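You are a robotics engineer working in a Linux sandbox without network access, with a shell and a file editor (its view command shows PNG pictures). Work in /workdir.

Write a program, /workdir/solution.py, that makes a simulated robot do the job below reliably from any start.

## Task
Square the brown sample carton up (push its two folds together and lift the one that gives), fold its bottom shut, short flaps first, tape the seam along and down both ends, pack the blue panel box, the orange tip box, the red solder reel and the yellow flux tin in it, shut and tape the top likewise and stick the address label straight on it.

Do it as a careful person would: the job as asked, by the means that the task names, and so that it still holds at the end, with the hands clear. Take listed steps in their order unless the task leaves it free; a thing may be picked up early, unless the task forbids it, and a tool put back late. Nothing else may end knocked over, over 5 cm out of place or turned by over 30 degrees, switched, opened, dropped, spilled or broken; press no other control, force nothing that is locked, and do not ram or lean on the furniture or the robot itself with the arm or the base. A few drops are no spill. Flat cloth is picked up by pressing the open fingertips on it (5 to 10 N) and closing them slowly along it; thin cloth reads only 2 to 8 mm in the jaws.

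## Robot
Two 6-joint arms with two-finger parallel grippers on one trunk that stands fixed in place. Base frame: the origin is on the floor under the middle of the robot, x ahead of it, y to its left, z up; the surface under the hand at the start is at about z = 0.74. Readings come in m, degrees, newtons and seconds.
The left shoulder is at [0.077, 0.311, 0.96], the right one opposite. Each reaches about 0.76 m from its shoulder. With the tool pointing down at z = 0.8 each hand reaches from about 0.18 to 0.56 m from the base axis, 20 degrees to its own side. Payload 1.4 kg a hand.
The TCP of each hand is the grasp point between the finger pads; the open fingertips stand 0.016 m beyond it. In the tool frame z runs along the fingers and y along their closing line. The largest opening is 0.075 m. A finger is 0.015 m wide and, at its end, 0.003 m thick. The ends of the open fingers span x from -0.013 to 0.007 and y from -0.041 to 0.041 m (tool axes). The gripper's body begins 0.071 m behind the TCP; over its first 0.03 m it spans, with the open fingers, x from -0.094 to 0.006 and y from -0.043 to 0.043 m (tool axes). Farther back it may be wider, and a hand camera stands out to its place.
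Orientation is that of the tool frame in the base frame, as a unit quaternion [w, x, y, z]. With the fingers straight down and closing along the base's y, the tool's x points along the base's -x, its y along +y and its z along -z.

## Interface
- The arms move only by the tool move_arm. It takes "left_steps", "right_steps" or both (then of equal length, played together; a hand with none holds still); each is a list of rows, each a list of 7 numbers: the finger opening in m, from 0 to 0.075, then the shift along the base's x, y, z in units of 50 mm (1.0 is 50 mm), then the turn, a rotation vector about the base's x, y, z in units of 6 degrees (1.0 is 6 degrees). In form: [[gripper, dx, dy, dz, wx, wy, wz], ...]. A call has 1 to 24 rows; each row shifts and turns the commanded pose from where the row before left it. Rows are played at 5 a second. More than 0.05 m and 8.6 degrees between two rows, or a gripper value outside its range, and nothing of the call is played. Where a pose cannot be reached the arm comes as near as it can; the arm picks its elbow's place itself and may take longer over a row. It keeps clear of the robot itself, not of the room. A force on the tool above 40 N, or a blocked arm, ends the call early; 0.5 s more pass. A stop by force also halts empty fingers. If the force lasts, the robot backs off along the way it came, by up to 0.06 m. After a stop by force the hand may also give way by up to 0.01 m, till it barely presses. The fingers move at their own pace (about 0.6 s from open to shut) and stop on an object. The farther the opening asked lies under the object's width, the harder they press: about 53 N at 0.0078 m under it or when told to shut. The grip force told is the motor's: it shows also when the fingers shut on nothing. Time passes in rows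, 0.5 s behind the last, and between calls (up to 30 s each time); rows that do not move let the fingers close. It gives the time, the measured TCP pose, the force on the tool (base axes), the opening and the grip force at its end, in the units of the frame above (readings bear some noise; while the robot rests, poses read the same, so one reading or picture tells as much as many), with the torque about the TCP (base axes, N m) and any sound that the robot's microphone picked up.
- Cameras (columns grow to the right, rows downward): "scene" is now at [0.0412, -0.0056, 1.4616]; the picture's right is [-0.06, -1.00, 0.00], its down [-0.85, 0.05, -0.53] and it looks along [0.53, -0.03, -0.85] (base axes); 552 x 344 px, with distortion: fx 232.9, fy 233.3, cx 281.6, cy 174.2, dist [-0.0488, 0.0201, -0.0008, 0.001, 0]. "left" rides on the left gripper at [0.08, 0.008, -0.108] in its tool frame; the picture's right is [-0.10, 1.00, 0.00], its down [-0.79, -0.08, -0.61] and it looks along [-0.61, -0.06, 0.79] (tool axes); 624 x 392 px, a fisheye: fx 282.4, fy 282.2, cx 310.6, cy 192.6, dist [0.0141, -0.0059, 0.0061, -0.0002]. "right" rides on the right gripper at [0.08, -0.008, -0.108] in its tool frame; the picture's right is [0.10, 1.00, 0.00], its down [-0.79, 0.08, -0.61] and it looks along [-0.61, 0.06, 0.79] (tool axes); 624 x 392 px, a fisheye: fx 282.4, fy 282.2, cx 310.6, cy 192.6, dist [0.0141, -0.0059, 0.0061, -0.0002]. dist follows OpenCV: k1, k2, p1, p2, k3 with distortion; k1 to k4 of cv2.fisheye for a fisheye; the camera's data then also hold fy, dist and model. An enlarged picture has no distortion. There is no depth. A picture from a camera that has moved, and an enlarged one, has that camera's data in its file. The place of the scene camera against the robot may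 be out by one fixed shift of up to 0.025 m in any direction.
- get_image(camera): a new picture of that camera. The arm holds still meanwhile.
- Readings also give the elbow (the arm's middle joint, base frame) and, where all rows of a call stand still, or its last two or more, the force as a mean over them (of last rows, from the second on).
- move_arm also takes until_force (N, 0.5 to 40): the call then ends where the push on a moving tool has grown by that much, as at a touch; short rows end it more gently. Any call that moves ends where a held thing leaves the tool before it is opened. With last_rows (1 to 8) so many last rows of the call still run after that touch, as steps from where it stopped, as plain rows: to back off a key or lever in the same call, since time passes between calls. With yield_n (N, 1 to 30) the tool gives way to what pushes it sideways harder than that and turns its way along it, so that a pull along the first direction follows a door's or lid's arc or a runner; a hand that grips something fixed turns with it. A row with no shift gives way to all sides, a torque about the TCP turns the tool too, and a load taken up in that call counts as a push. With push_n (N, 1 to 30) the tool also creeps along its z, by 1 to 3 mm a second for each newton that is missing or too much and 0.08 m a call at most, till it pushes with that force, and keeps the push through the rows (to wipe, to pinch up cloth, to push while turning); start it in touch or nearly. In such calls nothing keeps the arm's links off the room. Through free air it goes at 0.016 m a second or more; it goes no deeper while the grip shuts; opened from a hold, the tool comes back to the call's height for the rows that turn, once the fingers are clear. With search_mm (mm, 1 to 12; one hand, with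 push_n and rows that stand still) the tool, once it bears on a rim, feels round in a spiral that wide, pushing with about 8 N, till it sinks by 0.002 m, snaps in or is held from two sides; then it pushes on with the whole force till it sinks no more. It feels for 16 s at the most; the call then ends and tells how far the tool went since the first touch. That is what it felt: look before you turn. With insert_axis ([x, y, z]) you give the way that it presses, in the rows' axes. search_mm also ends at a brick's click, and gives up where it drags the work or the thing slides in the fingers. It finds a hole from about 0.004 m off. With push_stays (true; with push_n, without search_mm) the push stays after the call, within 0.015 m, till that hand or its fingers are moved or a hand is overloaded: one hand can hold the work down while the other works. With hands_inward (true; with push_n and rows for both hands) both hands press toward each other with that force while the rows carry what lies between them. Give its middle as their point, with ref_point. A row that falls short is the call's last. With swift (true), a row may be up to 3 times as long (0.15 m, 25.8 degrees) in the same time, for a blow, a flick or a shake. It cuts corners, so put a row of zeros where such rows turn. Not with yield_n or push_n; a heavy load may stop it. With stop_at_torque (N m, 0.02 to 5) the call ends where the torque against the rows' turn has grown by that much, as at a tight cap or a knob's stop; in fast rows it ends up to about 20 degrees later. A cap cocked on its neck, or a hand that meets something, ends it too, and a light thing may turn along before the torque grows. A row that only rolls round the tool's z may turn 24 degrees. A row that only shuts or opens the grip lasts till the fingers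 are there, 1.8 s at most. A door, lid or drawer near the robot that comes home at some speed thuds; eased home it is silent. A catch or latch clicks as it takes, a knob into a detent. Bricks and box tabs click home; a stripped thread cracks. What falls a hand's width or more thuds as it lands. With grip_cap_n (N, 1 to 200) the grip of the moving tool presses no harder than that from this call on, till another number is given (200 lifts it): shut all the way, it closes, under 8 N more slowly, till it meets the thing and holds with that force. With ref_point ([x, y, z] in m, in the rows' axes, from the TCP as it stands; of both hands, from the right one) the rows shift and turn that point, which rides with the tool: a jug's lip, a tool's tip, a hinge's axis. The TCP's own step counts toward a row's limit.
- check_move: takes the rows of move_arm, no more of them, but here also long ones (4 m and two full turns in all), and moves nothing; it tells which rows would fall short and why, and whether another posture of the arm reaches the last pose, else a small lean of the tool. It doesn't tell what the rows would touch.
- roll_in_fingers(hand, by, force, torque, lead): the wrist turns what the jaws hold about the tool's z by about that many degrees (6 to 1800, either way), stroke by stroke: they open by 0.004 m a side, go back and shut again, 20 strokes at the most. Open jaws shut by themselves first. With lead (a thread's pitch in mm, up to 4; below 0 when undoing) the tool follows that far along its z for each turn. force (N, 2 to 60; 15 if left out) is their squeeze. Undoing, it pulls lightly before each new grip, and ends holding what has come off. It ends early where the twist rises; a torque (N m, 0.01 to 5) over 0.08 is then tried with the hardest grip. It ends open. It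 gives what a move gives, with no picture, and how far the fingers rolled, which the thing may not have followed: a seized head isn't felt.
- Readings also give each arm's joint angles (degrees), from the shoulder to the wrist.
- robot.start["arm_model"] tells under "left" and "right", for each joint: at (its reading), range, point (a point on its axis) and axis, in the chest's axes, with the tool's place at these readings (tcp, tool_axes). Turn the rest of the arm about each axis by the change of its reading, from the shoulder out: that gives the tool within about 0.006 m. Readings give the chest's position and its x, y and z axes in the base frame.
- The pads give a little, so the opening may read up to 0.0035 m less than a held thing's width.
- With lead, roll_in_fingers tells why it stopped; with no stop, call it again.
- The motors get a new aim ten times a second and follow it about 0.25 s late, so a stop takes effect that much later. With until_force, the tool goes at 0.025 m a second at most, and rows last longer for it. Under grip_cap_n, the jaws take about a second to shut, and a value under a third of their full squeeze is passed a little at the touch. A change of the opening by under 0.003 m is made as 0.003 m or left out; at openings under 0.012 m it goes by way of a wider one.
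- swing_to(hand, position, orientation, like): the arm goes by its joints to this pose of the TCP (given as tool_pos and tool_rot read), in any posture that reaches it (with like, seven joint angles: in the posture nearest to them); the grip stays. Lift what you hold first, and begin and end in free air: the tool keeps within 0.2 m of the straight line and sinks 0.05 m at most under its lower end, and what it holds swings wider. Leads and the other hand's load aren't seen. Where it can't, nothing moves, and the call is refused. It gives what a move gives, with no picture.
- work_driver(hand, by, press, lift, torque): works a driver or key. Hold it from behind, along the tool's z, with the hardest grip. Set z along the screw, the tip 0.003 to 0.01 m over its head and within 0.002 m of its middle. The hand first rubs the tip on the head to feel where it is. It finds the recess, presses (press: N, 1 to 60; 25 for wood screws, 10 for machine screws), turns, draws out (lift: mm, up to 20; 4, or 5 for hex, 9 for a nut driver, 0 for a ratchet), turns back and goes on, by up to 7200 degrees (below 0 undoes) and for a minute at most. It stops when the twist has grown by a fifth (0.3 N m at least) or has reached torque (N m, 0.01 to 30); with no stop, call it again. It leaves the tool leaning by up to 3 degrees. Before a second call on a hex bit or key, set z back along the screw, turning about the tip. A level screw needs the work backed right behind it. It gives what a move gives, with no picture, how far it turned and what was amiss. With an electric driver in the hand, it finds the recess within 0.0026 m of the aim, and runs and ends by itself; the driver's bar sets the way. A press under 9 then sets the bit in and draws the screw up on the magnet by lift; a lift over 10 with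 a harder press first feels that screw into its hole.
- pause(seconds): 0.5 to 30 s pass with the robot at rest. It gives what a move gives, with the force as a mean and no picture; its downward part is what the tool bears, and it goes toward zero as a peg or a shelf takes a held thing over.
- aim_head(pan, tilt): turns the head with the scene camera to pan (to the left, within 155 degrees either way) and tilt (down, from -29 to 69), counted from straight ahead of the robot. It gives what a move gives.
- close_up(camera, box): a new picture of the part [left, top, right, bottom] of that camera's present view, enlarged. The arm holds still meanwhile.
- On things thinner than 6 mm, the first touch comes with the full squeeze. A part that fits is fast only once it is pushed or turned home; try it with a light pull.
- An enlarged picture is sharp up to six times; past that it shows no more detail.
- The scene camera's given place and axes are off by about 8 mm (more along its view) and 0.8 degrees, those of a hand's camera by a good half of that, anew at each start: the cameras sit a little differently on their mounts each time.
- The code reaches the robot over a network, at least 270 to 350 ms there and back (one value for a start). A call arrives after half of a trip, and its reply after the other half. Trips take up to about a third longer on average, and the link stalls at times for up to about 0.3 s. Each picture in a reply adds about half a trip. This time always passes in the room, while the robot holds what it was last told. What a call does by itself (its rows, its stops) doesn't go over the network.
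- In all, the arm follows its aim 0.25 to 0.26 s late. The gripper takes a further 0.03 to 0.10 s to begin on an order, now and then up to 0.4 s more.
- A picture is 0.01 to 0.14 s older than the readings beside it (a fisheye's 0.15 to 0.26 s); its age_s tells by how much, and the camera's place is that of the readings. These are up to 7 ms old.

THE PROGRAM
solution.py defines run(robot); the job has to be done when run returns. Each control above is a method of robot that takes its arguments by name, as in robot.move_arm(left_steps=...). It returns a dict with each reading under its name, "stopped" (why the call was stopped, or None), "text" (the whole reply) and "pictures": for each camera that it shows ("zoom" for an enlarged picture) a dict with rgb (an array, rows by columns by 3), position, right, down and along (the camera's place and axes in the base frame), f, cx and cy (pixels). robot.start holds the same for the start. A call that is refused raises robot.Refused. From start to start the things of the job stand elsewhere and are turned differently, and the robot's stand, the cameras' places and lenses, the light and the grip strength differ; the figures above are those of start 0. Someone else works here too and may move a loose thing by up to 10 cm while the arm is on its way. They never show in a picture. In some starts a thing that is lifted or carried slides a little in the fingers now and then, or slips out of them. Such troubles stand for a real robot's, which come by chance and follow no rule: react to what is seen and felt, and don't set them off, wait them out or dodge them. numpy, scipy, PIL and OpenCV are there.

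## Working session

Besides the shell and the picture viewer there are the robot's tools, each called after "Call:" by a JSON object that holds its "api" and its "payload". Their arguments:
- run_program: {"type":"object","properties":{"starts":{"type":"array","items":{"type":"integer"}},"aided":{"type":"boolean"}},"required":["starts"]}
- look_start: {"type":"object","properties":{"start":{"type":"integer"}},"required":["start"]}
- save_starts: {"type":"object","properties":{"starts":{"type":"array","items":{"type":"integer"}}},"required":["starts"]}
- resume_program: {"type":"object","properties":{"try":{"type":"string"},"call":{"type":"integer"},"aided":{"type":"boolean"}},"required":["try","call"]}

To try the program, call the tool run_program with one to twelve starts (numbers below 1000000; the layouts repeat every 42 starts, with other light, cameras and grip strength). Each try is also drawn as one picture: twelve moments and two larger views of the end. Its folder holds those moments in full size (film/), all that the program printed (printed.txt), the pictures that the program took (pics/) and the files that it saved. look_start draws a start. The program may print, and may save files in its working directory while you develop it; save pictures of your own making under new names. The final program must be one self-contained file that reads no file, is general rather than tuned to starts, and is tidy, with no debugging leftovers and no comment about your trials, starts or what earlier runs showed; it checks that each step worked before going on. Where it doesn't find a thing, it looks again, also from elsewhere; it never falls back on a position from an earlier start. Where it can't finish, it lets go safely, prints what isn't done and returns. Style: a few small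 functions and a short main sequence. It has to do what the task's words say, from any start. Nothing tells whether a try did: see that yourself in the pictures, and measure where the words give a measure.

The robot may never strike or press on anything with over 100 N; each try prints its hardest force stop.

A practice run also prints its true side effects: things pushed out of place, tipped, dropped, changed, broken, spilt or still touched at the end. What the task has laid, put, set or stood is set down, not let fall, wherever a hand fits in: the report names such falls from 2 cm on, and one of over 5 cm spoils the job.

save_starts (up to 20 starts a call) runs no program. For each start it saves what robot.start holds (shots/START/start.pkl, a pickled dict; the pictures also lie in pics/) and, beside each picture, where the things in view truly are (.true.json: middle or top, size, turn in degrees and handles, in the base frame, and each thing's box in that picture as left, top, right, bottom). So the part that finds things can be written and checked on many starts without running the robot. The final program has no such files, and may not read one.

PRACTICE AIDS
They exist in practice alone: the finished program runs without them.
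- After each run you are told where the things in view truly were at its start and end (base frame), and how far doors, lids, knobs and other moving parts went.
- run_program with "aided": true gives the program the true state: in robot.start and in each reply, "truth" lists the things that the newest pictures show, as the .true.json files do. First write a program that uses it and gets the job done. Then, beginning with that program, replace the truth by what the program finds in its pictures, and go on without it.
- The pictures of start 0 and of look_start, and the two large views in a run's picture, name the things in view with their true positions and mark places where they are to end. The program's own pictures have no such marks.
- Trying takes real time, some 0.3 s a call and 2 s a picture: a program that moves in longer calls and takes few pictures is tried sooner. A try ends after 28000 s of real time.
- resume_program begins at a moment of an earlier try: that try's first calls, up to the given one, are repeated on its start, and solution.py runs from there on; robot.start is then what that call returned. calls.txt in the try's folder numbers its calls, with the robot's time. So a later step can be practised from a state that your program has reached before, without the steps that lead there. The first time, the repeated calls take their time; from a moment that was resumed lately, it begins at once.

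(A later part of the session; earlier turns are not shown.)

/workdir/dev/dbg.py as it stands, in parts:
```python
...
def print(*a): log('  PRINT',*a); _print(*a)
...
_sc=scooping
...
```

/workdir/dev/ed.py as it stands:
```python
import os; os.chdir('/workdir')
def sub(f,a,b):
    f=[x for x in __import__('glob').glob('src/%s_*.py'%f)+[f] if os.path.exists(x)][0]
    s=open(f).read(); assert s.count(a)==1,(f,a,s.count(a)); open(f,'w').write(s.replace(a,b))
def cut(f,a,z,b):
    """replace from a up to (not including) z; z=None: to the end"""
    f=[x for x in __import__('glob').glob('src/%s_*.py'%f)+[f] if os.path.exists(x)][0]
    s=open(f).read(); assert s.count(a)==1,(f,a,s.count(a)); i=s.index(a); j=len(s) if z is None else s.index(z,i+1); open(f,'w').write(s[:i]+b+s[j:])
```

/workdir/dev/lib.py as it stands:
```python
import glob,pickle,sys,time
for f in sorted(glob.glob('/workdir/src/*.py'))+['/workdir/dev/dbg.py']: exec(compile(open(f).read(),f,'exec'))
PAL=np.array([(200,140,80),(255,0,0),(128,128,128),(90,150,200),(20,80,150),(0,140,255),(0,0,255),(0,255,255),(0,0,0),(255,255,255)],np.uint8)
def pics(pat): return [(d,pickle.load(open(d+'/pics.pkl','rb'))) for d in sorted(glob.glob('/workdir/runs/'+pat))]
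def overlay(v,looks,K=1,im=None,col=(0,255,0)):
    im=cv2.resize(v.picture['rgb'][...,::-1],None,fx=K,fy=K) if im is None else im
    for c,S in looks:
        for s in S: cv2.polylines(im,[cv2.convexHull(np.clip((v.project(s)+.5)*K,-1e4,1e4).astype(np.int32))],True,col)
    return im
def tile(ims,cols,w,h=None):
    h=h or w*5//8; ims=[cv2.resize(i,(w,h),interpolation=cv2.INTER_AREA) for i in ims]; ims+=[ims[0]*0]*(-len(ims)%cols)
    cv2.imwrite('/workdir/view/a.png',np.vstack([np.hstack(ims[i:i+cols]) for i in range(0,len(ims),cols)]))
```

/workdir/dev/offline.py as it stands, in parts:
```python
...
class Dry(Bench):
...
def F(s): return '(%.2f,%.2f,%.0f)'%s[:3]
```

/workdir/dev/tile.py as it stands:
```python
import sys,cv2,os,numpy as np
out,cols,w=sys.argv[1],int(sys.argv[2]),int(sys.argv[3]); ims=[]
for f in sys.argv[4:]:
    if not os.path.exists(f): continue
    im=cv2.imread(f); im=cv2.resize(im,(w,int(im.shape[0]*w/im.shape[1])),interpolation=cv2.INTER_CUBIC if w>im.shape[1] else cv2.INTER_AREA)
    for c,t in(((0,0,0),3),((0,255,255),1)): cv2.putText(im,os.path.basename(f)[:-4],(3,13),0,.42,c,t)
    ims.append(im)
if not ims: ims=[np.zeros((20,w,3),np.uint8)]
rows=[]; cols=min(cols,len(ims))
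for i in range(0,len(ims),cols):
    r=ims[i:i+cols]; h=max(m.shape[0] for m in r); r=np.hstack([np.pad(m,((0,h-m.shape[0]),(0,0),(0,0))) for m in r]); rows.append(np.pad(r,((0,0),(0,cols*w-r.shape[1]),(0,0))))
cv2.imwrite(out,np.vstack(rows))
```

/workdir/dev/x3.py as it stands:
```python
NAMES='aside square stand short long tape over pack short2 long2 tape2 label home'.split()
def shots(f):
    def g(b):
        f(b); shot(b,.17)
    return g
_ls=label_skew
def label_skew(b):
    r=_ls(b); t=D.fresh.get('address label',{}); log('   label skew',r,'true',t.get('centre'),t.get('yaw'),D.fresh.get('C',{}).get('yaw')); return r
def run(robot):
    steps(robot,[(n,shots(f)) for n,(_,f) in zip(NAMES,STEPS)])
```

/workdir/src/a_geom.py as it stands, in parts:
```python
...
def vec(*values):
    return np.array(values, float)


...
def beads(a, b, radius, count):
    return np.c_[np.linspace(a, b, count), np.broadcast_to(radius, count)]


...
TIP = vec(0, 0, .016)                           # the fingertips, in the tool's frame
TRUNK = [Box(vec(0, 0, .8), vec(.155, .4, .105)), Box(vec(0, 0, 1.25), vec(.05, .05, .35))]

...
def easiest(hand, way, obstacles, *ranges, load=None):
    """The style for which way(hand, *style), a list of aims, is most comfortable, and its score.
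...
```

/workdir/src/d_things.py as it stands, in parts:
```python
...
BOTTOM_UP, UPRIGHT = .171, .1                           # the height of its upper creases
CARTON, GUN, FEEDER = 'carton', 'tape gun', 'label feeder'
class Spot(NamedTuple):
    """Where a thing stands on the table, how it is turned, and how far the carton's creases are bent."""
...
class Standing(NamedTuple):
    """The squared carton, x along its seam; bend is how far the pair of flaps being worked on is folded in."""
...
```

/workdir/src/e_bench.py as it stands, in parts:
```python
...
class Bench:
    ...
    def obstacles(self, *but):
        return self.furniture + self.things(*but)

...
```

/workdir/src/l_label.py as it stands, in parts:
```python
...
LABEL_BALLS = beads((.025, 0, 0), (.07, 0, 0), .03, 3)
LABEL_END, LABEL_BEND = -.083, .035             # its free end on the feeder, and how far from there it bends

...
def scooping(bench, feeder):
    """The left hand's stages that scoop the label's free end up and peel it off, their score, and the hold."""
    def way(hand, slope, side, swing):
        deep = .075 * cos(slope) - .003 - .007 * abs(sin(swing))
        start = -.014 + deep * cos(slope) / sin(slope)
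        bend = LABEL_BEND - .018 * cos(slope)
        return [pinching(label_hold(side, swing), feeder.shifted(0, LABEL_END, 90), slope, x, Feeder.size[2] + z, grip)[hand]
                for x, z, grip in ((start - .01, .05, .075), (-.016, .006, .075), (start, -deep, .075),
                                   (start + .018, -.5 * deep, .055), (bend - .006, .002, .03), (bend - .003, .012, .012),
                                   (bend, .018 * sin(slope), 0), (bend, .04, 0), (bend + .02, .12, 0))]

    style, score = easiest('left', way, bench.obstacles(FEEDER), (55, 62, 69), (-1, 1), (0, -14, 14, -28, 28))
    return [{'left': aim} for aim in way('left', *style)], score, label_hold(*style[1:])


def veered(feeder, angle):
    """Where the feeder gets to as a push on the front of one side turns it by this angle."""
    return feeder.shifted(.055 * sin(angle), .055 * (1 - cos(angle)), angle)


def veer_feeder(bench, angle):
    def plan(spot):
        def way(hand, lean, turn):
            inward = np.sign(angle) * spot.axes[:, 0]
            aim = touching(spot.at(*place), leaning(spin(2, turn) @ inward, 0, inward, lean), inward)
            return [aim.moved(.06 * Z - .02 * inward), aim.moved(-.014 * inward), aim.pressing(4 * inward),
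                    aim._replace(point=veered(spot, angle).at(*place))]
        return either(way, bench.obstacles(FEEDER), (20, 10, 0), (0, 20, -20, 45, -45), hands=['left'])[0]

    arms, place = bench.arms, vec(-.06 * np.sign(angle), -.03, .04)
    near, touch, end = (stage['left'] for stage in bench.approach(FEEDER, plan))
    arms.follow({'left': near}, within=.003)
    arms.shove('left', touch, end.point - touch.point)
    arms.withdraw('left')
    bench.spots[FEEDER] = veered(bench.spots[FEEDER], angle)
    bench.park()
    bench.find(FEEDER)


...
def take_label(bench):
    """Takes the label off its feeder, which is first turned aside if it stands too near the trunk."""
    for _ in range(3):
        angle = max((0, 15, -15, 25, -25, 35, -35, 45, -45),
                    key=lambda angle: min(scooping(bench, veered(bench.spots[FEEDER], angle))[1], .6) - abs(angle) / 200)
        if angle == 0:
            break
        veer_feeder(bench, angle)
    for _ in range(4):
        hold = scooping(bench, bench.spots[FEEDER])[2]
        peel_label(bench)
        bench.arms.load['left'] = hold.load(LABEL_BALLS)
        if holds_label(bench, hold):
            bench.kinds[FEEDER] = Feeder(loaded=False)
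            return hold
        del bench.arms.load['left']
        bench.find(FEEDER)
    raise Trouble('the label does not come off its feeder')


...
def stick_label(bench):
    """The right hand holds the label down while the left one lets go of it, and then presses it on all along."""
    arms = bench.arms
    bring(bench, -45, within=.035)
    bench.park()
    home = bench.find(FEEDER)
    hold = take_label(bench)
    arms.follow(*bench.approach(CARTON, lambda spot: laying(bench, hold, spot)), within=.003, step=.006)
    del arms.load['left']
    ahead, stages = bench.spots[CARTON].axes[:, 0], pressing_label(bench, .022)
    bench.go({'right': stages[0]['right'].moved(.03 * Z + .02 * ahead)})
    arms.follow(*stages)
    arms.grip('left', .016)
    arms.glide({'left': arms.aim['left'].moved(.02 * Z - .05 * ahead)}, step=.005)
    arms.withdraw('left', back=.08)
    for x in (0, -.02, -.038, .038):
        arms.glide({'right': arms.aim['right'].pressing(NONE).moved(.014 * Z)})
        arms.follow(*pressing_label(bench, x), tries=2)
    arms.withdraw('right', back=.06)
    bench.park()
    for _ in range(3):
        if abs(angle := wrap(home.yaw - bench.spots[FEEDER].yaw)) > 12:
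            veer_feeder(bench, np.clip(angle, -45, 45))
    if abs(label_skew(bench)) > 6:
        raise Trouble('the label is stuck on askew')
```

```bash
cd /workdir; python3 - <<'E'
exec(open('/workdir/dev/ed.py').read())
sub('a','vec(.155, .4, .105)','vec(.155, .43, .105)')
sub('l',"""    style, score = easiest('left', way, bench.obstacles(FEEDER), (55, 62, 69), (-1, 1), (0, -14, 14, -28, 28))""",
"""    style, score = easiest('left', way, bench.obstacles(FEEDER), (55, 62, 69), (-1, 1), (0, -14, 14, -28, 28), load=RAILS)""")
sub('l',"LABEL_END, LABEL_BEND","RAILS = np.vstack([beads((-.01, y, -.085), (-.07, y, -.085), .02, 3) for y in (-.056, .056)])   # of the open fingers\nLABEL_END, LABEL_BEND")
sub('l',"(0, 15, -15, 25, -25, 35, -35, 45, -45)","(0, 20, -20, 30, -30, 40, -40, 50, -50, 60, -60)")
sub('l',"[1], .6) - abs(angle) / 200)","[1], .45) - abs(angle) / 200)")
sub('l',"        veer_feeder(bench, angle)\n","        veer_feeder(bench, np.clip(angle, -40, 40))\n")
sub('l',"np.clip(angle, -45, 45)","np.clip(angle, -40, 40)")
E
cat > /tmp/l1.py <<'E'
exec(open('/workdir/dev/offline.py').read())
for n in (8,12,15,16,19,6,0,7):
    B=Dry(n); f=B.spots[FEEDER]; B.spots={FEEDER:f,CARTON:Spot(.38,-.01,-45,90)}; B.kinds[CARTON]=Standing(UPRIGHT,'long')
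    print(n,F(f),' '.join('%d:%5.2f'%(a,_sc(B,veered(f,a))[1]) for a in (-70,-60,-50,-40,-30,-20,0,20,30,40,50,60,70)))
E
python3 /tmp/l1.py
```

```text
8 (0.27,0.35,-88) -70: 0.64 -60: 0.46 -50: 0.48 -40: 0.80 -30: 0.91 -20:-0.17 0:-2.69 20:-1.07 30: 0.47 40: 0.85 50: 0.85 60: 0.65 70: 0.91
12 (0.27,0.25,-80) -70: 0.70 -60: 0.91 -50: 0.91 -40: 0.33 -30:-1.15 -20:-1.88 0:-1.94 20: 0.20 30: 0.75 40: 0.39 50: 0.06 60:-0.44 70:-0.67
15 (0.26,0.36,-92) -70: 0.38 -60: 0.49 -50: 0.42 -40: 0.42 -30: 0.84 -20: 0.39 0:-1.92 20:-1.90 30:-0.50 40: 0.67 50: 0.85 60: 0.82 70: 0.62
16 (0.31,0.33,-92) -70: 0.91 -60: 0.95 -50: 0.97 -40: 0.94 -30: 0.94 -20: 0.91 0:-0.24 20: 0.80 30: 0.91 40: 0.91 50: 0.91 60: 0.52 70: 0.88
19 (0.33,0.33,-98) -70:-1.85 -60:-1.32 -50:-0.39 -40: 0.06 -30: 0.57 -20: 0.82 0: 0.61 20: 0.85 30: 0.91 40: 0.94 50: 0.94 60: 0.86 70: 0.88
6 (0.33,0.34,-122) -70: 0.88 -60: 0.91 -50: 0.91 -40: 0.94 -30: 0.97 -20: 0.97 0: 0.94 20: 0.85 30: 0.05 40: 0.47 50: 0.85 60: 0.91 70: 0.91
0 (0.36,0.29,-103) -70: 0.88 -60: 0.94 -50: 0.94 -40: 0.97 -30: 1.00 -20: 1.00 0: 0.97 20: 0.94 30: 0.97 40: 0.97 50: 0.94 60: 0.88 70: 0.79
7 (0.38,0.23,-90) -70: 0.94 -60: 0.97 -50: 0.97 -40: 1.00 -30: 1.00 -20: 1.00 0: 0.97 20: 0.94 30: 0.88 40: 0.82 50:-1.24 60:-3.31 70:-1.95
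```

```bash
cd /workdir; python3 - <<'E'
exec(open('/workdir/dev/ed.py').read())
sub('l',"""    style, score = easiest('left', way, bench.obstacles(FEEDER), (55, 62, 69), (-1, 1), (0, -14, 14, -28, 28), load=RAILS)""",
"""    obstacles = bench.obstacles(FEEDER) + [TRUNK[0]._replace(middle=TRUNK[0].middle + .1 * Y)]     # not round the trunk's end
    style, score = easiest('left', way, obstacles, (55, 62, 69), (-1, 1), (0, -14, 14, -28, 28), load=RAILS)""")
E
python3 /tmp/l1.py | head -5; dev/res "110_start0:tape2 110_start6:tape2 110_start7:tape2 110_start8:tape2" dev/x3.py
```

```text
8 (0.27,0.35,-88) -70: 0.64 -60: 0.45 -50: 0.48 -40: 0.60 -30:-0.12 -20:-1.52 0:-2.69 20:-1.07 30: 0.47 40: 0.85 50: 0.85 60: 0.65 70: 0.91
12 (0.27,0.25,-80) -70: 0.70 -60: 0.91 -50: 0.91 -40: 0.33 -30:-1.15 -20:-1.88 0:-1.94 20: 0.20 30: 0.75 40: 0.39 50: 0.06 60:-0.44 70:-0.67
15 (0.26,0.36,-92) -70: 0.38 -60: 0.47 -50: 0.42 -40: 0.42 -30: 0.07 -20:-1.33 0:-2.69 20:-1.90 30:-0.50 40: 0.67 50: 0.85 60: 0.82 70: 0.62
16 (0.31,0.33,-92) -70: 0.91 -60: 0.95 -50: 0.97 -40: 0.94 -30: 0.94 -20: 0.91 0:-0.24 20: 0.80 30: 0.91 40: 0.91 50: 0.91 60: 0.52 70: 0.88
19 (0.33,0.33,-98) -70:-1.85 -60:-1.32 -50:-0.39 -40: 0.06 -30: 0.57 -20: 0.82 0: 0.61 20: 0.85 30: 0.91 40: 0.94 50: 0.94 60: 0.86 70: 0.88
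runs/110_start0 tape2 call 920
runs/110_start6 tape2 call 868
runs/110_start7 tape2 call 882
runs/110_start8 tape2 call 962
21:34:54
```

Call:
{"api": "resume_program", "payload": {"try": "110_start8", "call": 962, "aided": true}}

```text
start 8: the program ran to its end; ended at 2175 s after 201 calls; force stops 1, the hardest at 40 N; side effects: so label is still touched; picture: runs/120_start8/film.png
truly, at the start (base frame, m): blue panel box middle [0.54, 0.332, 0.759], turned -57.0 degrees; brown sample carton inside top [0.267, 0.156, 0.818], turned -106.0 degrees; orange tip box middle [0.258, -0.423, 0.752], turned -114.0 degrees; red solder reel middle [0.389, 0.353, 0.756], turned -101.0 degrees; yellow flux tin middle [0.466, -0.479, 0.755], turned 55.0 degrees; address label middle [0.235, 0.345, 0.815], turned -88.0 degrees; brown sample carton left wall middle [0.317, 0.178, 0.748], turned to 2.0 degrees (shut 90.0, open 0.0); red tape gun middle [0.319, -0.256, 0.769], turned 10.0 degrees; label feeder middle [0.268, 0.346, 0.777], turned -88.0 degrees; brown sample carton left bottom flap middle [0.237, 0.201, 0.748], turned to 0.0 degrees (shut 90.0, open 0.0); brown sample carton left top flap middle [0.396, 0.156, 0.748], turned to 0.0 degrees (shut 90.0, open 0.0); brown sample carton front bottom flap middle [0.224, 0.168, 0.742], turned to 0.0 degrees (shut 90.0, open 0.0); brown sample carton front top flap middle [0.39, 0.121, 0.742], turned to 0.0 degrees (shut 90.0, open 0.0); brown sample carton back wall middle [0.266, 0.0, 0.751], turned to 178.0 degrees (shut 90.0, open 0.0); brown sample carton back bottom flap middle [0.183, 0.024, 0.751], turned to 0.0 degrees (shut 90.0, open 0.0); brown sample carton back top flap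 middle [0.349, -0.023, 0.751], turned to 0.0 degrees (shut 90.0, open 0.0)
truly, at the end (base frame, m): brown sample carton middle [0.433, 0.041, 0.79], turned -44.0 degrees; address label middle [0.223, 0.397, 1.025], turned -166.0 degrees; label feeder middle [0.289, 0.249, 0.777], turned -41.0 degrees; red tape gun middle [0.385, -0.366, 0.769], turned 64.0 degrees; brown sample carton back wall middle [0.327, -0.071, 0.79], turned to 90.1 degrees (shut 90.0, open 0.0); brown sample carton left wall middle [0.299, 0.062, 0.79], turned to 89.9 degrees (shut 90.0, open 0.0); brown sample carton back top flap middle [0.353, -0.043, 0.839], turned to 89.4 degrees (shut 90.0, open 0.0); brown sample carton left top flap middle [0.326, 0.036, 0.834], turned to 89.7 degrees (shut 90.0, open 0.0); brown sample carton right top flap middle [0.433, -0.065, 0.834], turned to 89.7 degrees (shut 90.0, open 0.0); brown sample carton right wall middle [0.461, -0.092, 0.79], turned to 89.9 degrees (shut 90.0, open 0.0)
truly, parts that move: brown sample carton left wall turns from 90 (shut) to 0 (open) degrees: 2 at the start, 2 to 89.9 on the way, 89.9 at the end; brown sample carton left bottom flap turns from 90 (shut) to 0 (open) degrees: 0 at the start, 0 to 0 on the way, 0 at the end; brown sample carton left top flap turns from 90 (shut) to 0 (open) degrees: 0 at the start, 0 to 89.7 on the way, 89.7 at the end; brown sample carton front bottom flap turns from 90 (shut) to 0 (open) degrees: 0 at the start, 0 to 0 on the way, 0 at the end; brown sample carton front top flap turns from 90 (shut) to 0 (open) degrees: 0 at the start, 0 to 89.9 on the way, 89.8 at the end; brown sample carton back wall turns from 90 (shut) to 0 (open) degrees: 178 at the start, 90.1 to 178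 on the way, 90.1 at the end; brown sample carton back bottom flap turns from 90 (shut) to 0 (open) degrees: 0 at the start, 0 to 0 on the way, 0 at the end; brown sample carton back top flap turns from 90 (shut) to 0 (open) degrees: 0 at the start, 0 to 89.7 on the way, 89.4 at the end
```

```bash
cd /workdir; dev/lg 120 - 120 | grep -v 'no match' | cut -c1-120
```

```text
runs/120_start8
#965 t=1860 find carton (0.410,-0.005,-24,95) m0.01 err -1,1,0 tilt 90 btf=89 ftf=89 ltf=89 lw=89 rtf=89
#973 t=1877 find carton (0.379,-0.010,-45,86) m0.01 err -2,1,0 tilt 90 btf=89 ftf=89 ltf=89 lw=89 rtf=89
#976 t=1885 find feeder (0.263,0.349,-87,0) m0.06 err -5,3,0
#978 t=1889 find feeder (0.263,0.349,-87,0) m0.06 err -5,3,0
#996 t=1914 find feeder (0.263,0.302,-61,0) m0.04 err -4,2,0
 low comfort veer_feeder 0.10
#998 t=1917 find feeder (0.262,0.302,-61,0) m0.04 err -5,2,0
#1013 t=1938 find feeder (0.272,0.276,-50,0) m0.04 err -4,1,0
 low comfort veer_feeder -0.01
#1015 t=1941 find feeder (0.272,0.276,-50,0) m0.04 err -4,1,0
#1031 t=1965 find feeder (0.288,0.250,-38,0) m0.05 err -5,1,1
 scoop 0.60 slope 69 [-0.2 1. 1. 0.2]
 scoop 0.60 slope 69 [-0.2 1. 1. 0.2]
#1033 t=1969 find feeder (0.288,0.249,-39,0) m0.14 err -5,0,0
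 holds label True [0.407, -0.053, 0.957] -133.0 24
#1054 t=1998 find carton (0.705,-0.072,-75,-23) m0.11 err 324,-61,-29 tilt 90 btf=89 ftf=89 ltf=89 lw=89 rtf=89
#1056 t=2006 find carton (0.677,-0.092,-91,95) m0.20 err 296,-81,-45 tilt 90 btf=89 ftf=89 ltf=89 lw=89 rtf=89
#1058 t=2007 find carton (0.676,-0.090,-90,72) m0.25 err 295,-79,-44 tilt 90 btf=89 ftf=89 ltf=89 lw=89 rtf=89
 ! 1063 move_arm ['stopped in row 4 (left hand): the arm was blocked']
 ! 1064 move_arm ['stopped in row 12 (left hand): the arm was blocked']
 ! 1065 move_arm ['stopped in row 5 (left hand): the arm was blocked']
 ! 1088 move_arm ['right hand out of reach: row 1 (row 1: joint 4 at its end (1 is at the shoulder); short by 0.012 m an
#1103 t=2090 find feeder (0.289,0.251,-38,0) m0.07 err -4,2,0
 ! 1105 move_arm ['stopped in row 3 (left hand): the force on the tool passed its limit at 40 N']
#1121 t=2116 find feeder (0.287,0.251,-40,0) m0.04 err -4,2,0
#1123 t=2119 find feeder (0.287,0.251,-40,0) m0.08 err -4,2,0
#1141 t=2144 find feeder (0.286,0.251,-40,0) m0.04 err -4,2,0
#1143 t=2148 find feeder (0.286,0.251,-40,0) m0.08 err -4,2,0
#1162 t=2174 find feeder (0.286,0.252,-40,0) m0.04 err -3,3,0
#1163 t=2174 find carton (0.692,-0.081,-82,-60) m0.24 err 312,-66,-38 tilt 90 btf=89 ltf=89 lw=89 rtf=89
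 label skew -8.0 true [0.223, 0.397, 1.025] -166.0 -44.0
 f(b); shot(b,.17)
<run_path>.Trouble: the label is stuck on askew
real 382 sim 2174 calls 1163
```

```bash
cd /workdir; dev/lg 120 - 120 | sed -n '/holds label/,/1058/p' | cut -c1-100; ls runs/120*/pics | sed -n 1,60p | tr '\n' ' '
```

```text
 holds label True [0.407, -0.053, 0.957] -133.0 24
 no match carton m0.02
 no match carton m0.60
 no match carton m0.26
#1054 t=1998 find carton (0.705,-0.072,-75,-23) m0.11 err 324,-61,-29 tilt 90 btf=89 ftf=89 ltf=89 l
#1056 t=2006 find carton (0.677,-0.092,-91,95) m0.20 err 296,-81,-45 tilt 90 btf=89 ftf=89 ltf=89 lw
#1058 t=2007 find carton (0.676,-0.090,-90,72) m0.25 err 295,-79,-44 tilt 90 btf=89 ftf=89 ltf=89 lw
1027_zoom.json 1027_zoom.png 1030_zoom.json 1030_zoom.png 1038_zoom.json 1038_zoom.png 1041_zoom.json 1041_zoom.png 1043_zoom.json 1043_zoom.png 1061_zoom.json 1061_zoom.png 1063_zoom.json 1063_zoom.png 1078_zoom.json 1078_zoom.png 1080_zoom.json 1080_zoom.png 1097_zoom.json 1097_zoom.png 1099_zoom.json 1099_zoom.png 1114_zoom.json 1114_zoom.png 1116_zoom.json 1116_zoom.png 1117_scene.json 1117_scene.png 1118_zoom.json 1118_zoom.png 1119_zoom.json 1119_zoom.png 1120_zoom.json 1120_zoom.png 1122_zoom.json 1122_zoom.png 1124_zoom.json 1124_zoom.png 1169_zoom.json 1169_zoom.png 1188_zoom.json 1188_zoom.png 1190_zoom.json 1190_zoom.png 1208_zoom.json 1208_zoom.png 1210_zoom.json 1210_zoom.png 1229_zoom.json 1229_zoom.png 1230_zoom.json 1230_zoom.png 
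```

```bash
cd /workdir; python3 dev/tile.py view/t.png 3 420 runs/120*/pics/{1099,1114,1116,1120,1188}_zoom.png runs/120*/pics/1117_scene.png
```

```text
(no output)
```

View /workdir/view/t.png

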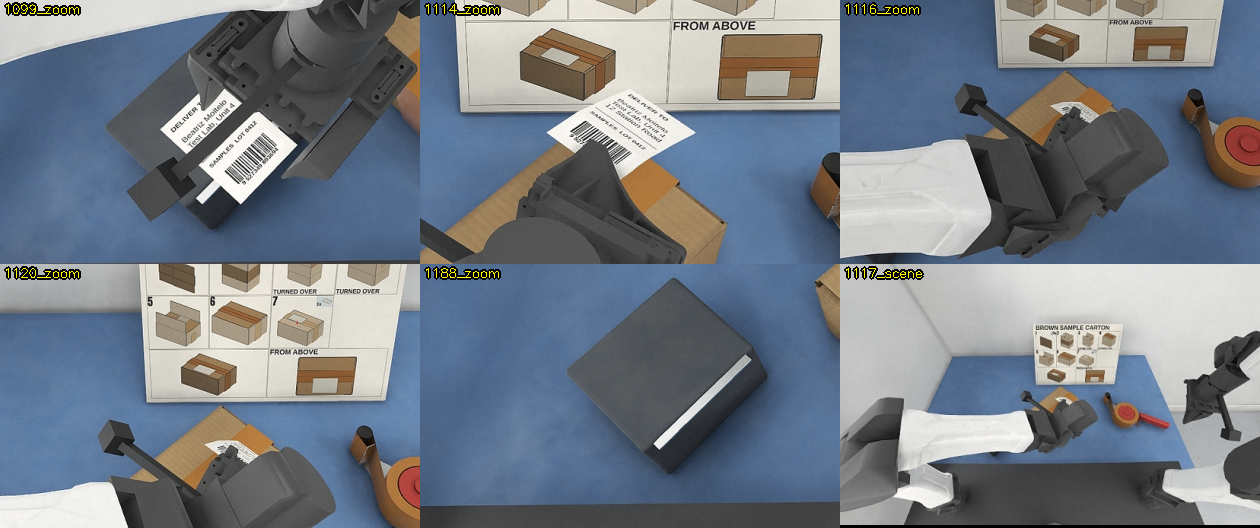

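```bash
cd /workdir; sed -n '/^def true_up/,$p' src/g_carry.py; cat src/h_flaps.py
```

```text
def true_up(bench):
    """Open jaws astride the two sharper corners press them together, under the camera, till the walls are square."""
    def plan(spot):
        def way(hand, flip, lean):
            wall = -SIDE[hand] * spot.axes[:, 0], -SIDE[hand] * sense * heading(spot.yaw + spot.bend)
            corner, out = spot.at(z=.22) + (LENGTH * wall[0] + WIDTH * wall[1]) / 2, unit(wall[0] + wall[1])
            aim = Aim(corner, leaning(flip * out, 0, outward(hand, corner), lean), .04)
            return [aim.moved(.012 * out + .06 * Z), aim.moved(.012 * out), aim.moved(-.035 * out)]
        return together(way, bench.obstacles(CARTON), (1, -1), (30, 20, 40))[0]

    arms = bench.arms
    for _ in range(4):
        if abs(bench.spots[CARTON].bend - 90) < 2.6:
            return
        sense = np.sign(90 - bench.spots[CARTON].bend)
        stage, _ = bench.approach(CARTON, plan)
        arms.follow(stage)
        inward, step, spot = unit(stage['right'].point - stage['left'].point), .012, bench.spots[CARTON]
        for _ in range(25):
            stage = {hand: aim.moved(SIDE[hand] * step * inward) for hand, aim in stage.items()}
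            spot = arms.glide(stage, step=.005) and bench.match(CARTON, bench.close_on(CARTON, spot), [spot])
            if not spot or sense * (90 - spot.bend) < 1:
                break
            step = np.clip(.0007 * abs(90 - spot.bend), .0015, .006)
        arms.glide(*({hand: aim.moved(-SIDE[hand] * .02 * inward + rise * Z) for hand, aim in stage.items()} for rise in (0, .07)))
        bench.find(CARTON)
    raise Trouble('the carton does not stay square')


def bring(bench, yaw, within=.018):
    """Slides and turns the standing carton to the work spot, at this yaw."""
    force = 6 if isinstance(bench.kinds[CARTON], Sleeve) else 9
    for _ in range(7):
        goal = work_spot(bench, yaw)
        if bench.spots[CARTON].apart(goal) < within:
            return

        def stroke(spot):
            sense = np.sign(goal.yaw - spot.yaw)
            azimuth = wrap(spot.yaw + 88 + 8 * sense, 90) - 88 - 8 * sense
            turn = np.clip(goal.yaw - spot.yaw, -138 - azimuth, -36 - azimuth)
            return azimuth, goal._replace(yaw=spot.yaw + turn, bend=spot.bend)

        def plan(spot):
            azimuth, end = stroke(spot)
            places = [spot.toward(end, part) for part in np.linspace(0, 1, 7)]
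            path = [(place.at(z=bench.kinds[CARTON].rim - .025 + .004 * (place is not places[0])),
                     azimuth + place.yaw - spot.yaw) for place in places]
            return pinched(bench, path, LENGTH / 2 if abs(sin(azimuth - spot.yaw)) < .5 else WIDTH / 2, force)

        carry(bench, plan)
        bench.spots[CARTON] = stroke(bench.spots[CARTON])[1]
        bench.find(CARTON)
    raise Trouble('the carton does not come to its place')


# ---------------------------------------------------------------- folding the flaps

def facing(spot, hand):
    """The spot, turned by right angles till its x points to this hand's side."""
    return spot._replace(yaw=90 * SIDE[hand] + wrap(spot.yaw, 90))


def fold(bench, yaw, plan):
    """Folds two opposite flaps at once, so that the carton stays put, and holds them till their creases have set."""
    arms = bench.arms
    for _ in range(3):
        if isinstance(bench.kinds[CARTON], Sleeve):     # pushed at its ends, it folds flat unless it is square
            bring(bench, yaw, .05)
            true_up(bench)
        else:
            bring(bench, yaw, .018 if bench.spots[CARTON].bend > -15 else .08)
        *stages, last = bench.approach(CARTON, plan)
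        done = arms.follow(*stages, within=.006, tries=4, limit=16, most=.03) and arms.follow(last, limit=11, most=.012)
        arms.wait(20 if done else .5)
        arms.withdraw(*SIDE, back=.11)
        if done:
            return
        bench.find(CARTON)
    raise Trouble('the flaps do not fold')


def splay(bench):
    """Bends the short flaps outward, to make room for the grippers."""
    def plan(spot):
        def way(hand, turn, tilt):
            def aim(angle, off=0.):
                flap = side.axes @ spin(1, angle)
                point = side.at(.112, 0, UPRIGHT) + flap @ vec(-.002 - off, 0, .055)
                return touching(point, leaning(heading(side.yaw + SIDE[hand] * turn), tilt), flap[:, 0])
            side = facing(spot, hand)
            return [aim(0, .025).moved(.05 * Z), aim(0, .025), *map(aim, range(0, 81, 10))]
        return together(way, bench.obstacles(CARTON), (0, 12, 24), (20, 28))[0]

    fold(bench, -90, plan)
    bench.spots[CARTON] = bench.spots[CARTON]._replace(bend=-45)
    bench.find(CARTON)


def fold_short(bench):
    """Folds the short flaps far in, so that they spring back to about level."""
    def plan(spot):
        def way(hand, turn):
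            def aim(angle, off=0.):
                flap, radius = side.axes @ spin(1, -angle), np.interp(angle, (15, 75, 110), (.054, .05, .058))
                point = flap @ vec(.002 + off, 0, radius) if angle > 0 else FLAP * flap[:, 2] + side.axes @ vec(.002 + off, 0, -.021)
                axes = leaning(heading(side.yaw + SIDE[hand] * turn), min(42, 168 - angle))
                return touching(side.at(.112, 0, bench.kinds[CARTON].rim) + point, axes, -flap[:, 0])
            side, first = facing(spot, hand), -60 * (spot.bend < -15)
            return [aim(first, .025).moved(.05 * Z), aim(first, .025), *map(aim, range(first, last + 1, 10))]
        return together(way, bench.obstacles(CARTON) + bench.kinds[CARTON].boxes(spot)[-2:], (0, 12, 24))[0]

    last = 150 if bench.kinds[CARTON].rim == BOTTOM_UP else 140     # at the top they meet the packed items
    fold(bench, -90, plan)
    bench.kinds[CARTON] = Standing(bench.kinds[CARTON].rim, 'long')
    bench.spots[CARTON] = bench.spots[CARTON]._replace(bend=0)
    bench.find(CARTON)


def fold_long(bench):
    """Each hand's upper finger folds a long flap; the lower one meets the wall, so that neither flap gets far ahead."""
    def plan(spot):
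        def way(hand, tilt):
            def aim(gap, up, lean=54):
                axes = rot(out, -SIDE[hand] * tilt) @ leaning(SIDE[hand] * side.axes[:, 1], 0, -out, lean)
                return Aim(side.at(WIDTH / 2 + gap - .066 * cos(lean), 0, bench.kinds[CARTON].rim + up), axes, .066,
                           TIP + vec(-.003, .033 * np.sign(axes[2, 1]), 0))
            side = facing(spot, hand)
            out = side.axes[:, 0]
            return [aim(.07, .1), aim(.064, .053), *(aim(*place) for place in np.linspace((.039, .055), (.011, .049), 5)),
                    *(aim(.004, *place) for place in np.linspace((.044, 54), (.003, 42), 6))]
        return together(way, bench.obstacles(CARTON), (0, 15, -15, 30))[0]

    fold(bench, 0, plan)
    bench.spots[CARTON] = bench.spots[CARTON]._replace(bend=52)
    bench.find(CARTON)
```

```bash
cd /workdir; wc -l src/*.py; cat src/l_label.py src/m_main.py
```

```text
  283 src/a_geom.py
  219 src/b_arms.py
  157 src/c_see.py
  152 src/d_things.py
  187 src/e_bench.py
  173 src/f_square.py
  156 src/g_carry.py
   82 src/h_flaps.py
   94 src/i_gun.py
  122 src/j_tape.py
  160 src/k_pack.py
  154 src/l_label.py
   49 src/m_main.py
 1988 total


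# ---------------------------------------------------------------- the address label

LABEL_BALLS = beads((.025, 0, 0), (.07, 0, 0), .03, 3)
RAILS = np.vstack([beads((-.01, y, -.085), (-.07, y, -.085), .02, 3) for y in (-.056, .056)])   # of the open fingers
LABEL_END, LABEL_BEND = -.083, .035             # its free end on the feeder, and how far from there it bends


def label_hold(side, swing):
    """Fingers on both faces of the label's free end, swung to one side; the label runs along x from their tips."""
    axes = spin(2, swing) @ frame(X, side * Y)
    return Hold(-axes @ TIP, axes)


def pinching(hold, label, slope, x, z, grip=0.):
    """The lower fingertip at this place over the label's middle line, with the free end bent up by the slope."""
    return {'left': hold.aim(label.at(x, 0, z), label.axes @ spin(1, slope), -grip / 2 * Z, grip)}


def scooping(bench, feeder):
    """The left hand's stages that scoop the label's free end up and peel it off, their score, and the hold."""
    def way(hand, slope, side, swing):
        deep = .075 * cos(slope) - .003 - .007 * abs(sin(swing))
        start = -.014 + deep * cos(slope) / sin(slope)
        bend = LABEL_BEND - .018 * cos(slope)
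        return [pinching(label_hold(side, swing), feeder.shifted(0, LABEL_END, 90), slope, x, Feeder.size[2] + z, grip)[hand]
                for x, z, grip in ((start - .01, .05, .075), (-.016, .006, .075), (start, -deep, .075),
                                   (start + .018, -.5 * deep, .055), (bend - .006, .002, .03), (bend - .003, .012, .012),
                                   (bend, .018 * sin(slope), 0), (bend, .04, 0), (bend + .02, .12, 0))]

    obstacles = bench.obstacles(FEEDER) + [TRUNK[0]._replace(middle=TRUNK[0].middle + .1 * Y)]     # not round the trunk's end
    style, score = easiest('left', way, obstacles, (55, 62, 69), (-1, 1), (0, -14, 14, -28, 28), load=RAILS)
    return [{'left': aim} for aim in way('left', *style)], score, label_hold(*style[1:])


def veered(feeder, angle):
    """Where the feeder gets to as a push on the front of one side turns it by this angle."""
    return feeder.shifted(.055 * sin(angle), .055 * (1 - cos(angle)), angle)


def veer_feeder(bench, angle):
    def plan(spot):
        def way(hand, lean, turn):
            inward = np.sign(angle) * spot.axes[:, 0]
            aim = touching(spot.at(*place), leaning(spin(2, turn) @ inward, 0, inward, lean), inward)
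            return [aim.moved(.06 * Z - .02 * inward), aim.moved(-.014 * inward), aim.pressing(4 * inward),
                    aim._replace(point=veered(spot, angle).at(*place))]
        return either(way, bench.obstacles(FEEDER), (20, 10, 0), (0, 20, -20, 45, -45), hands=['left'])[0]

    arms, place = bench.arms, vec(-.06 * np.sign(angle), -.03, .04)
    near, touch, end = (stage['left'] for stage in bench.approach(FEEDER, plan))
    arms.follow({'left': near}, within=.003)
    arms.shove('left', touch, end.point - touch.point)
    arms.withdraw('left')
    bench.spots[FEEDER] = veered(bench.spots[FEEDER], angle)
    bench.park()
    bench.find(FEEDER)


def peel_label(bench):
    """Feels for the feeder's top with the upper finger, then pinches the label's free end and peels it off."""
    arms = bench.arms
    near, down, *rest = (stage['left'] for stage in bench.approach(FEEDER, lambda spot: scooping(bench, spot)[0]))
    arms.follow({'left': near}, {'left': down}, within=.002)
    error = arms.feel('left', down.moved(-.003 * Z).pressing(-4 * Z))
    arms.follow({'left': down.moved(error)}, within=.002, tries=4)
    for aim in rest:
        arms.glide({'left': aim.moved(error)}, step=.005)


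def holds_label(bench, hold):
    """Shows the left fingers to the scene camera, which looks for white beyond them."""
    shown = Spot(.4, -.03, -48)
    bench.go(pinching(hold, shown, 17, 0, .21))
    label = shown.box((.015, .07), (-.03, .03), (.17, .2))
    return bench.close(label.middle, .1).share([label.corners()], 'white', [bench.furniture[1].corners()]) > .2


def take_label(bench):
    """Takes the label off its feeder, which is first turned aside if it stands too near the trunk."""
    for _ in range(3):
        angle = max((0, 20, -20, 30, -30, 40, -40, 50, -50, 60, -60),
                    key=lambda angle: min(scooping(bench, veered(bench.spots[FEEDER], angle))[1], .45) - abs(angle) / 200)
        if angle == 0:
            break
        veer_feeder(bench, np.clip(angle, -40, 40))
    for _ in range(4):
        hold = scooping(bench, bench.spots[FEEDER])[2]
        peel_label(bench)
        bench.arms.load['left'] = hold.load(LABEL_BALLS)
        if holds_label(bench, hold):
            bench.kinds[FEEDER] = Feeder(loaded=False)
            return hold
        del bench.arms.load['left']
        bench.find(FEEDER)
    raise Trouble('the label does not come off its feeder')


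def label_place(spot):
    return spot.shifted(0, -.036)


def laying(bench, hold, spot):
    """The stages that lay the held label on a long flap, its far end first."""
    return [pinching(hold, label_place(spot), 45, x, bench.kinds[CARTON].rim + z)
            for x, z in ((-.008, .114), (-.008, .089), (-.008, .07), (-.018, .049), (-.03, .02))]


def pressing_label(bench, x):
    """The right fingertips come down on the label at this place along it."""
    label = label_place(bench.spots[CARTON])
    aim = Aim(label.at(x, 0, bench.kinds[CARTON].rim + .004), leaning(label.axes[:, 0], 30), .036, TIP + .006 * X)
    return [{'right': aim.moved(.014 * Z)}, {'right': aim.pressing(-6 * Z)}]


def label_skew(bench):
    """How far the label on the carton is turned against the seam."""
    def looks(values):
        return [('white', [Spot(*values).box((-.05, .05), (-.031, .031), (top, top + .0005)).corners()])]

    spot, top = bench.find(CARTON), bench.kinds[CARTON].rim + .001
    guesses = [label_place(spot).shifted(x, y)[:3] for x, y in product((-.02, 0, .02), repeat=2)]
    values = bench.detail.fit(looks, guesses, np.diag((.002, .002, 1)))
    if bench.detail.share(looks(values)[0][1], 'white') < .6:
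        raise Trouble('the label is not on the carton')
    return values[2] - spot.yaw


def stick_label(bench):
    """The right hand holds the label down while the left one lets go of it, and then presses it on all along."""
    arms = bench.arms
    bring(bench, -45, within=.035)
    bench.park()
    home = bench.find(FEEDER)
    hold = take_label(bench)
    arms.follow(*bench.approach(CARTON, lambda spot: laying(bench, hold, spot)), within=.003, step=.006)
    del arms.load['left']
    ahead, stages = bench.spots[CARTON].axes[:, 0], pressing_label(bench, .022)
    bench.go({'right': stages[0]['right'].moved(.03 * Z + .02 * ahead)})
    arms.follow(*stages)
    arms.grip('left', .016)
    arms.glide({'left': arms.aim['left'].moved(.02 * Z - .05 * ahead)}, step=.005)
    arms.withdraw('left', back=.08)
    for x in (0, -.02, -.038, .038):
        arms.glide({'right': arms.aim['right'].pressing(NONE).moved(.014 * Z)})
        arms.follow(*pressing_label(bench, x), tries=2)
    arms.withdraw('right', back=.06)
    bench.park()
    for _ in range(3):
        if abs(angle := wrap(home.yaw - bench.spots[FEEDER].yaw)) > 12:
            veer_feeder(bench, np.clip(angle, -40, 40))
    if abs(label_skew(bench)) > 6:
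        raise Trouble('the label is stuck on askew')


# ---------------------------------------------------------------- the job

def make_room(bench):
    bench.gun_home = bench.spots[GUN]
    move_gun(bench, gun_rest(bench))
    bench.park()
    clear_behind(bench)
    bench.find(CARTON)


def return_gun(bench):
    """Lays the gun where it was, or as near to there as the hand gets."""
    goals = [bench.gun_home._replace(x=bench.gun_home.x + out) for out in np.arange(0, .1, .01)]
    move_gun(bench, next((goal for goal in goals if easiest_hold(bench, goal)[1] > .25), goals[-1]))
    bench.park()


STEPS = [('make room', make_room), ('square the carton up', square_up), ('stand it bottom up', stand_up),
         ('fold the short bottom flaps', fold_short), ('fold the long bottom flaps', fold_long),
         ('tape the bottom', tape_seam), ('turn the carton over', turn_over), ('pack it', pack),
         ('fold the short top flaps', fold_short), ('fold the long top flaps', fold_long),
         ('tape the top', tape_seam), ('stick the label on', stick_label), ('put the tape gun back', return_gun)]


def give_up(bench):
    """Sets down what the hands hold, and takes them clear."""
    arms = bench.arms
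    for hand in SIDE:
        with suppress(Trouble, arms.robot.Refused):
            if arms.load.pop(hand, None) is not None:
                arms.glide({hand: Aim(*arms.pose(hand), 0., NONE).moved(-.25 * Z)}, until_force=8)
            arms.let_go(hand, .06)
    with suppress(Trouble, arms.robot.Refused):
        bench.park()


def run(robot):
    bench = Bench(Arms(robot))
    steps = [('calibrate the camera', Bench.calibrate), ('find all things', Bench.survey), *STEPS]
    for number, (_, step) in enumerate(steps):
        try:
            step(bench)
        except (Trouble, robot.Refused) as trouble:
            give_up(bench)
            print('Stopped because %s. Not done: %s.' % (trouble, ', '.join(what for what, _ in steps[number:])))
            return
    print('The carton is packed, taped and labelled.')
```

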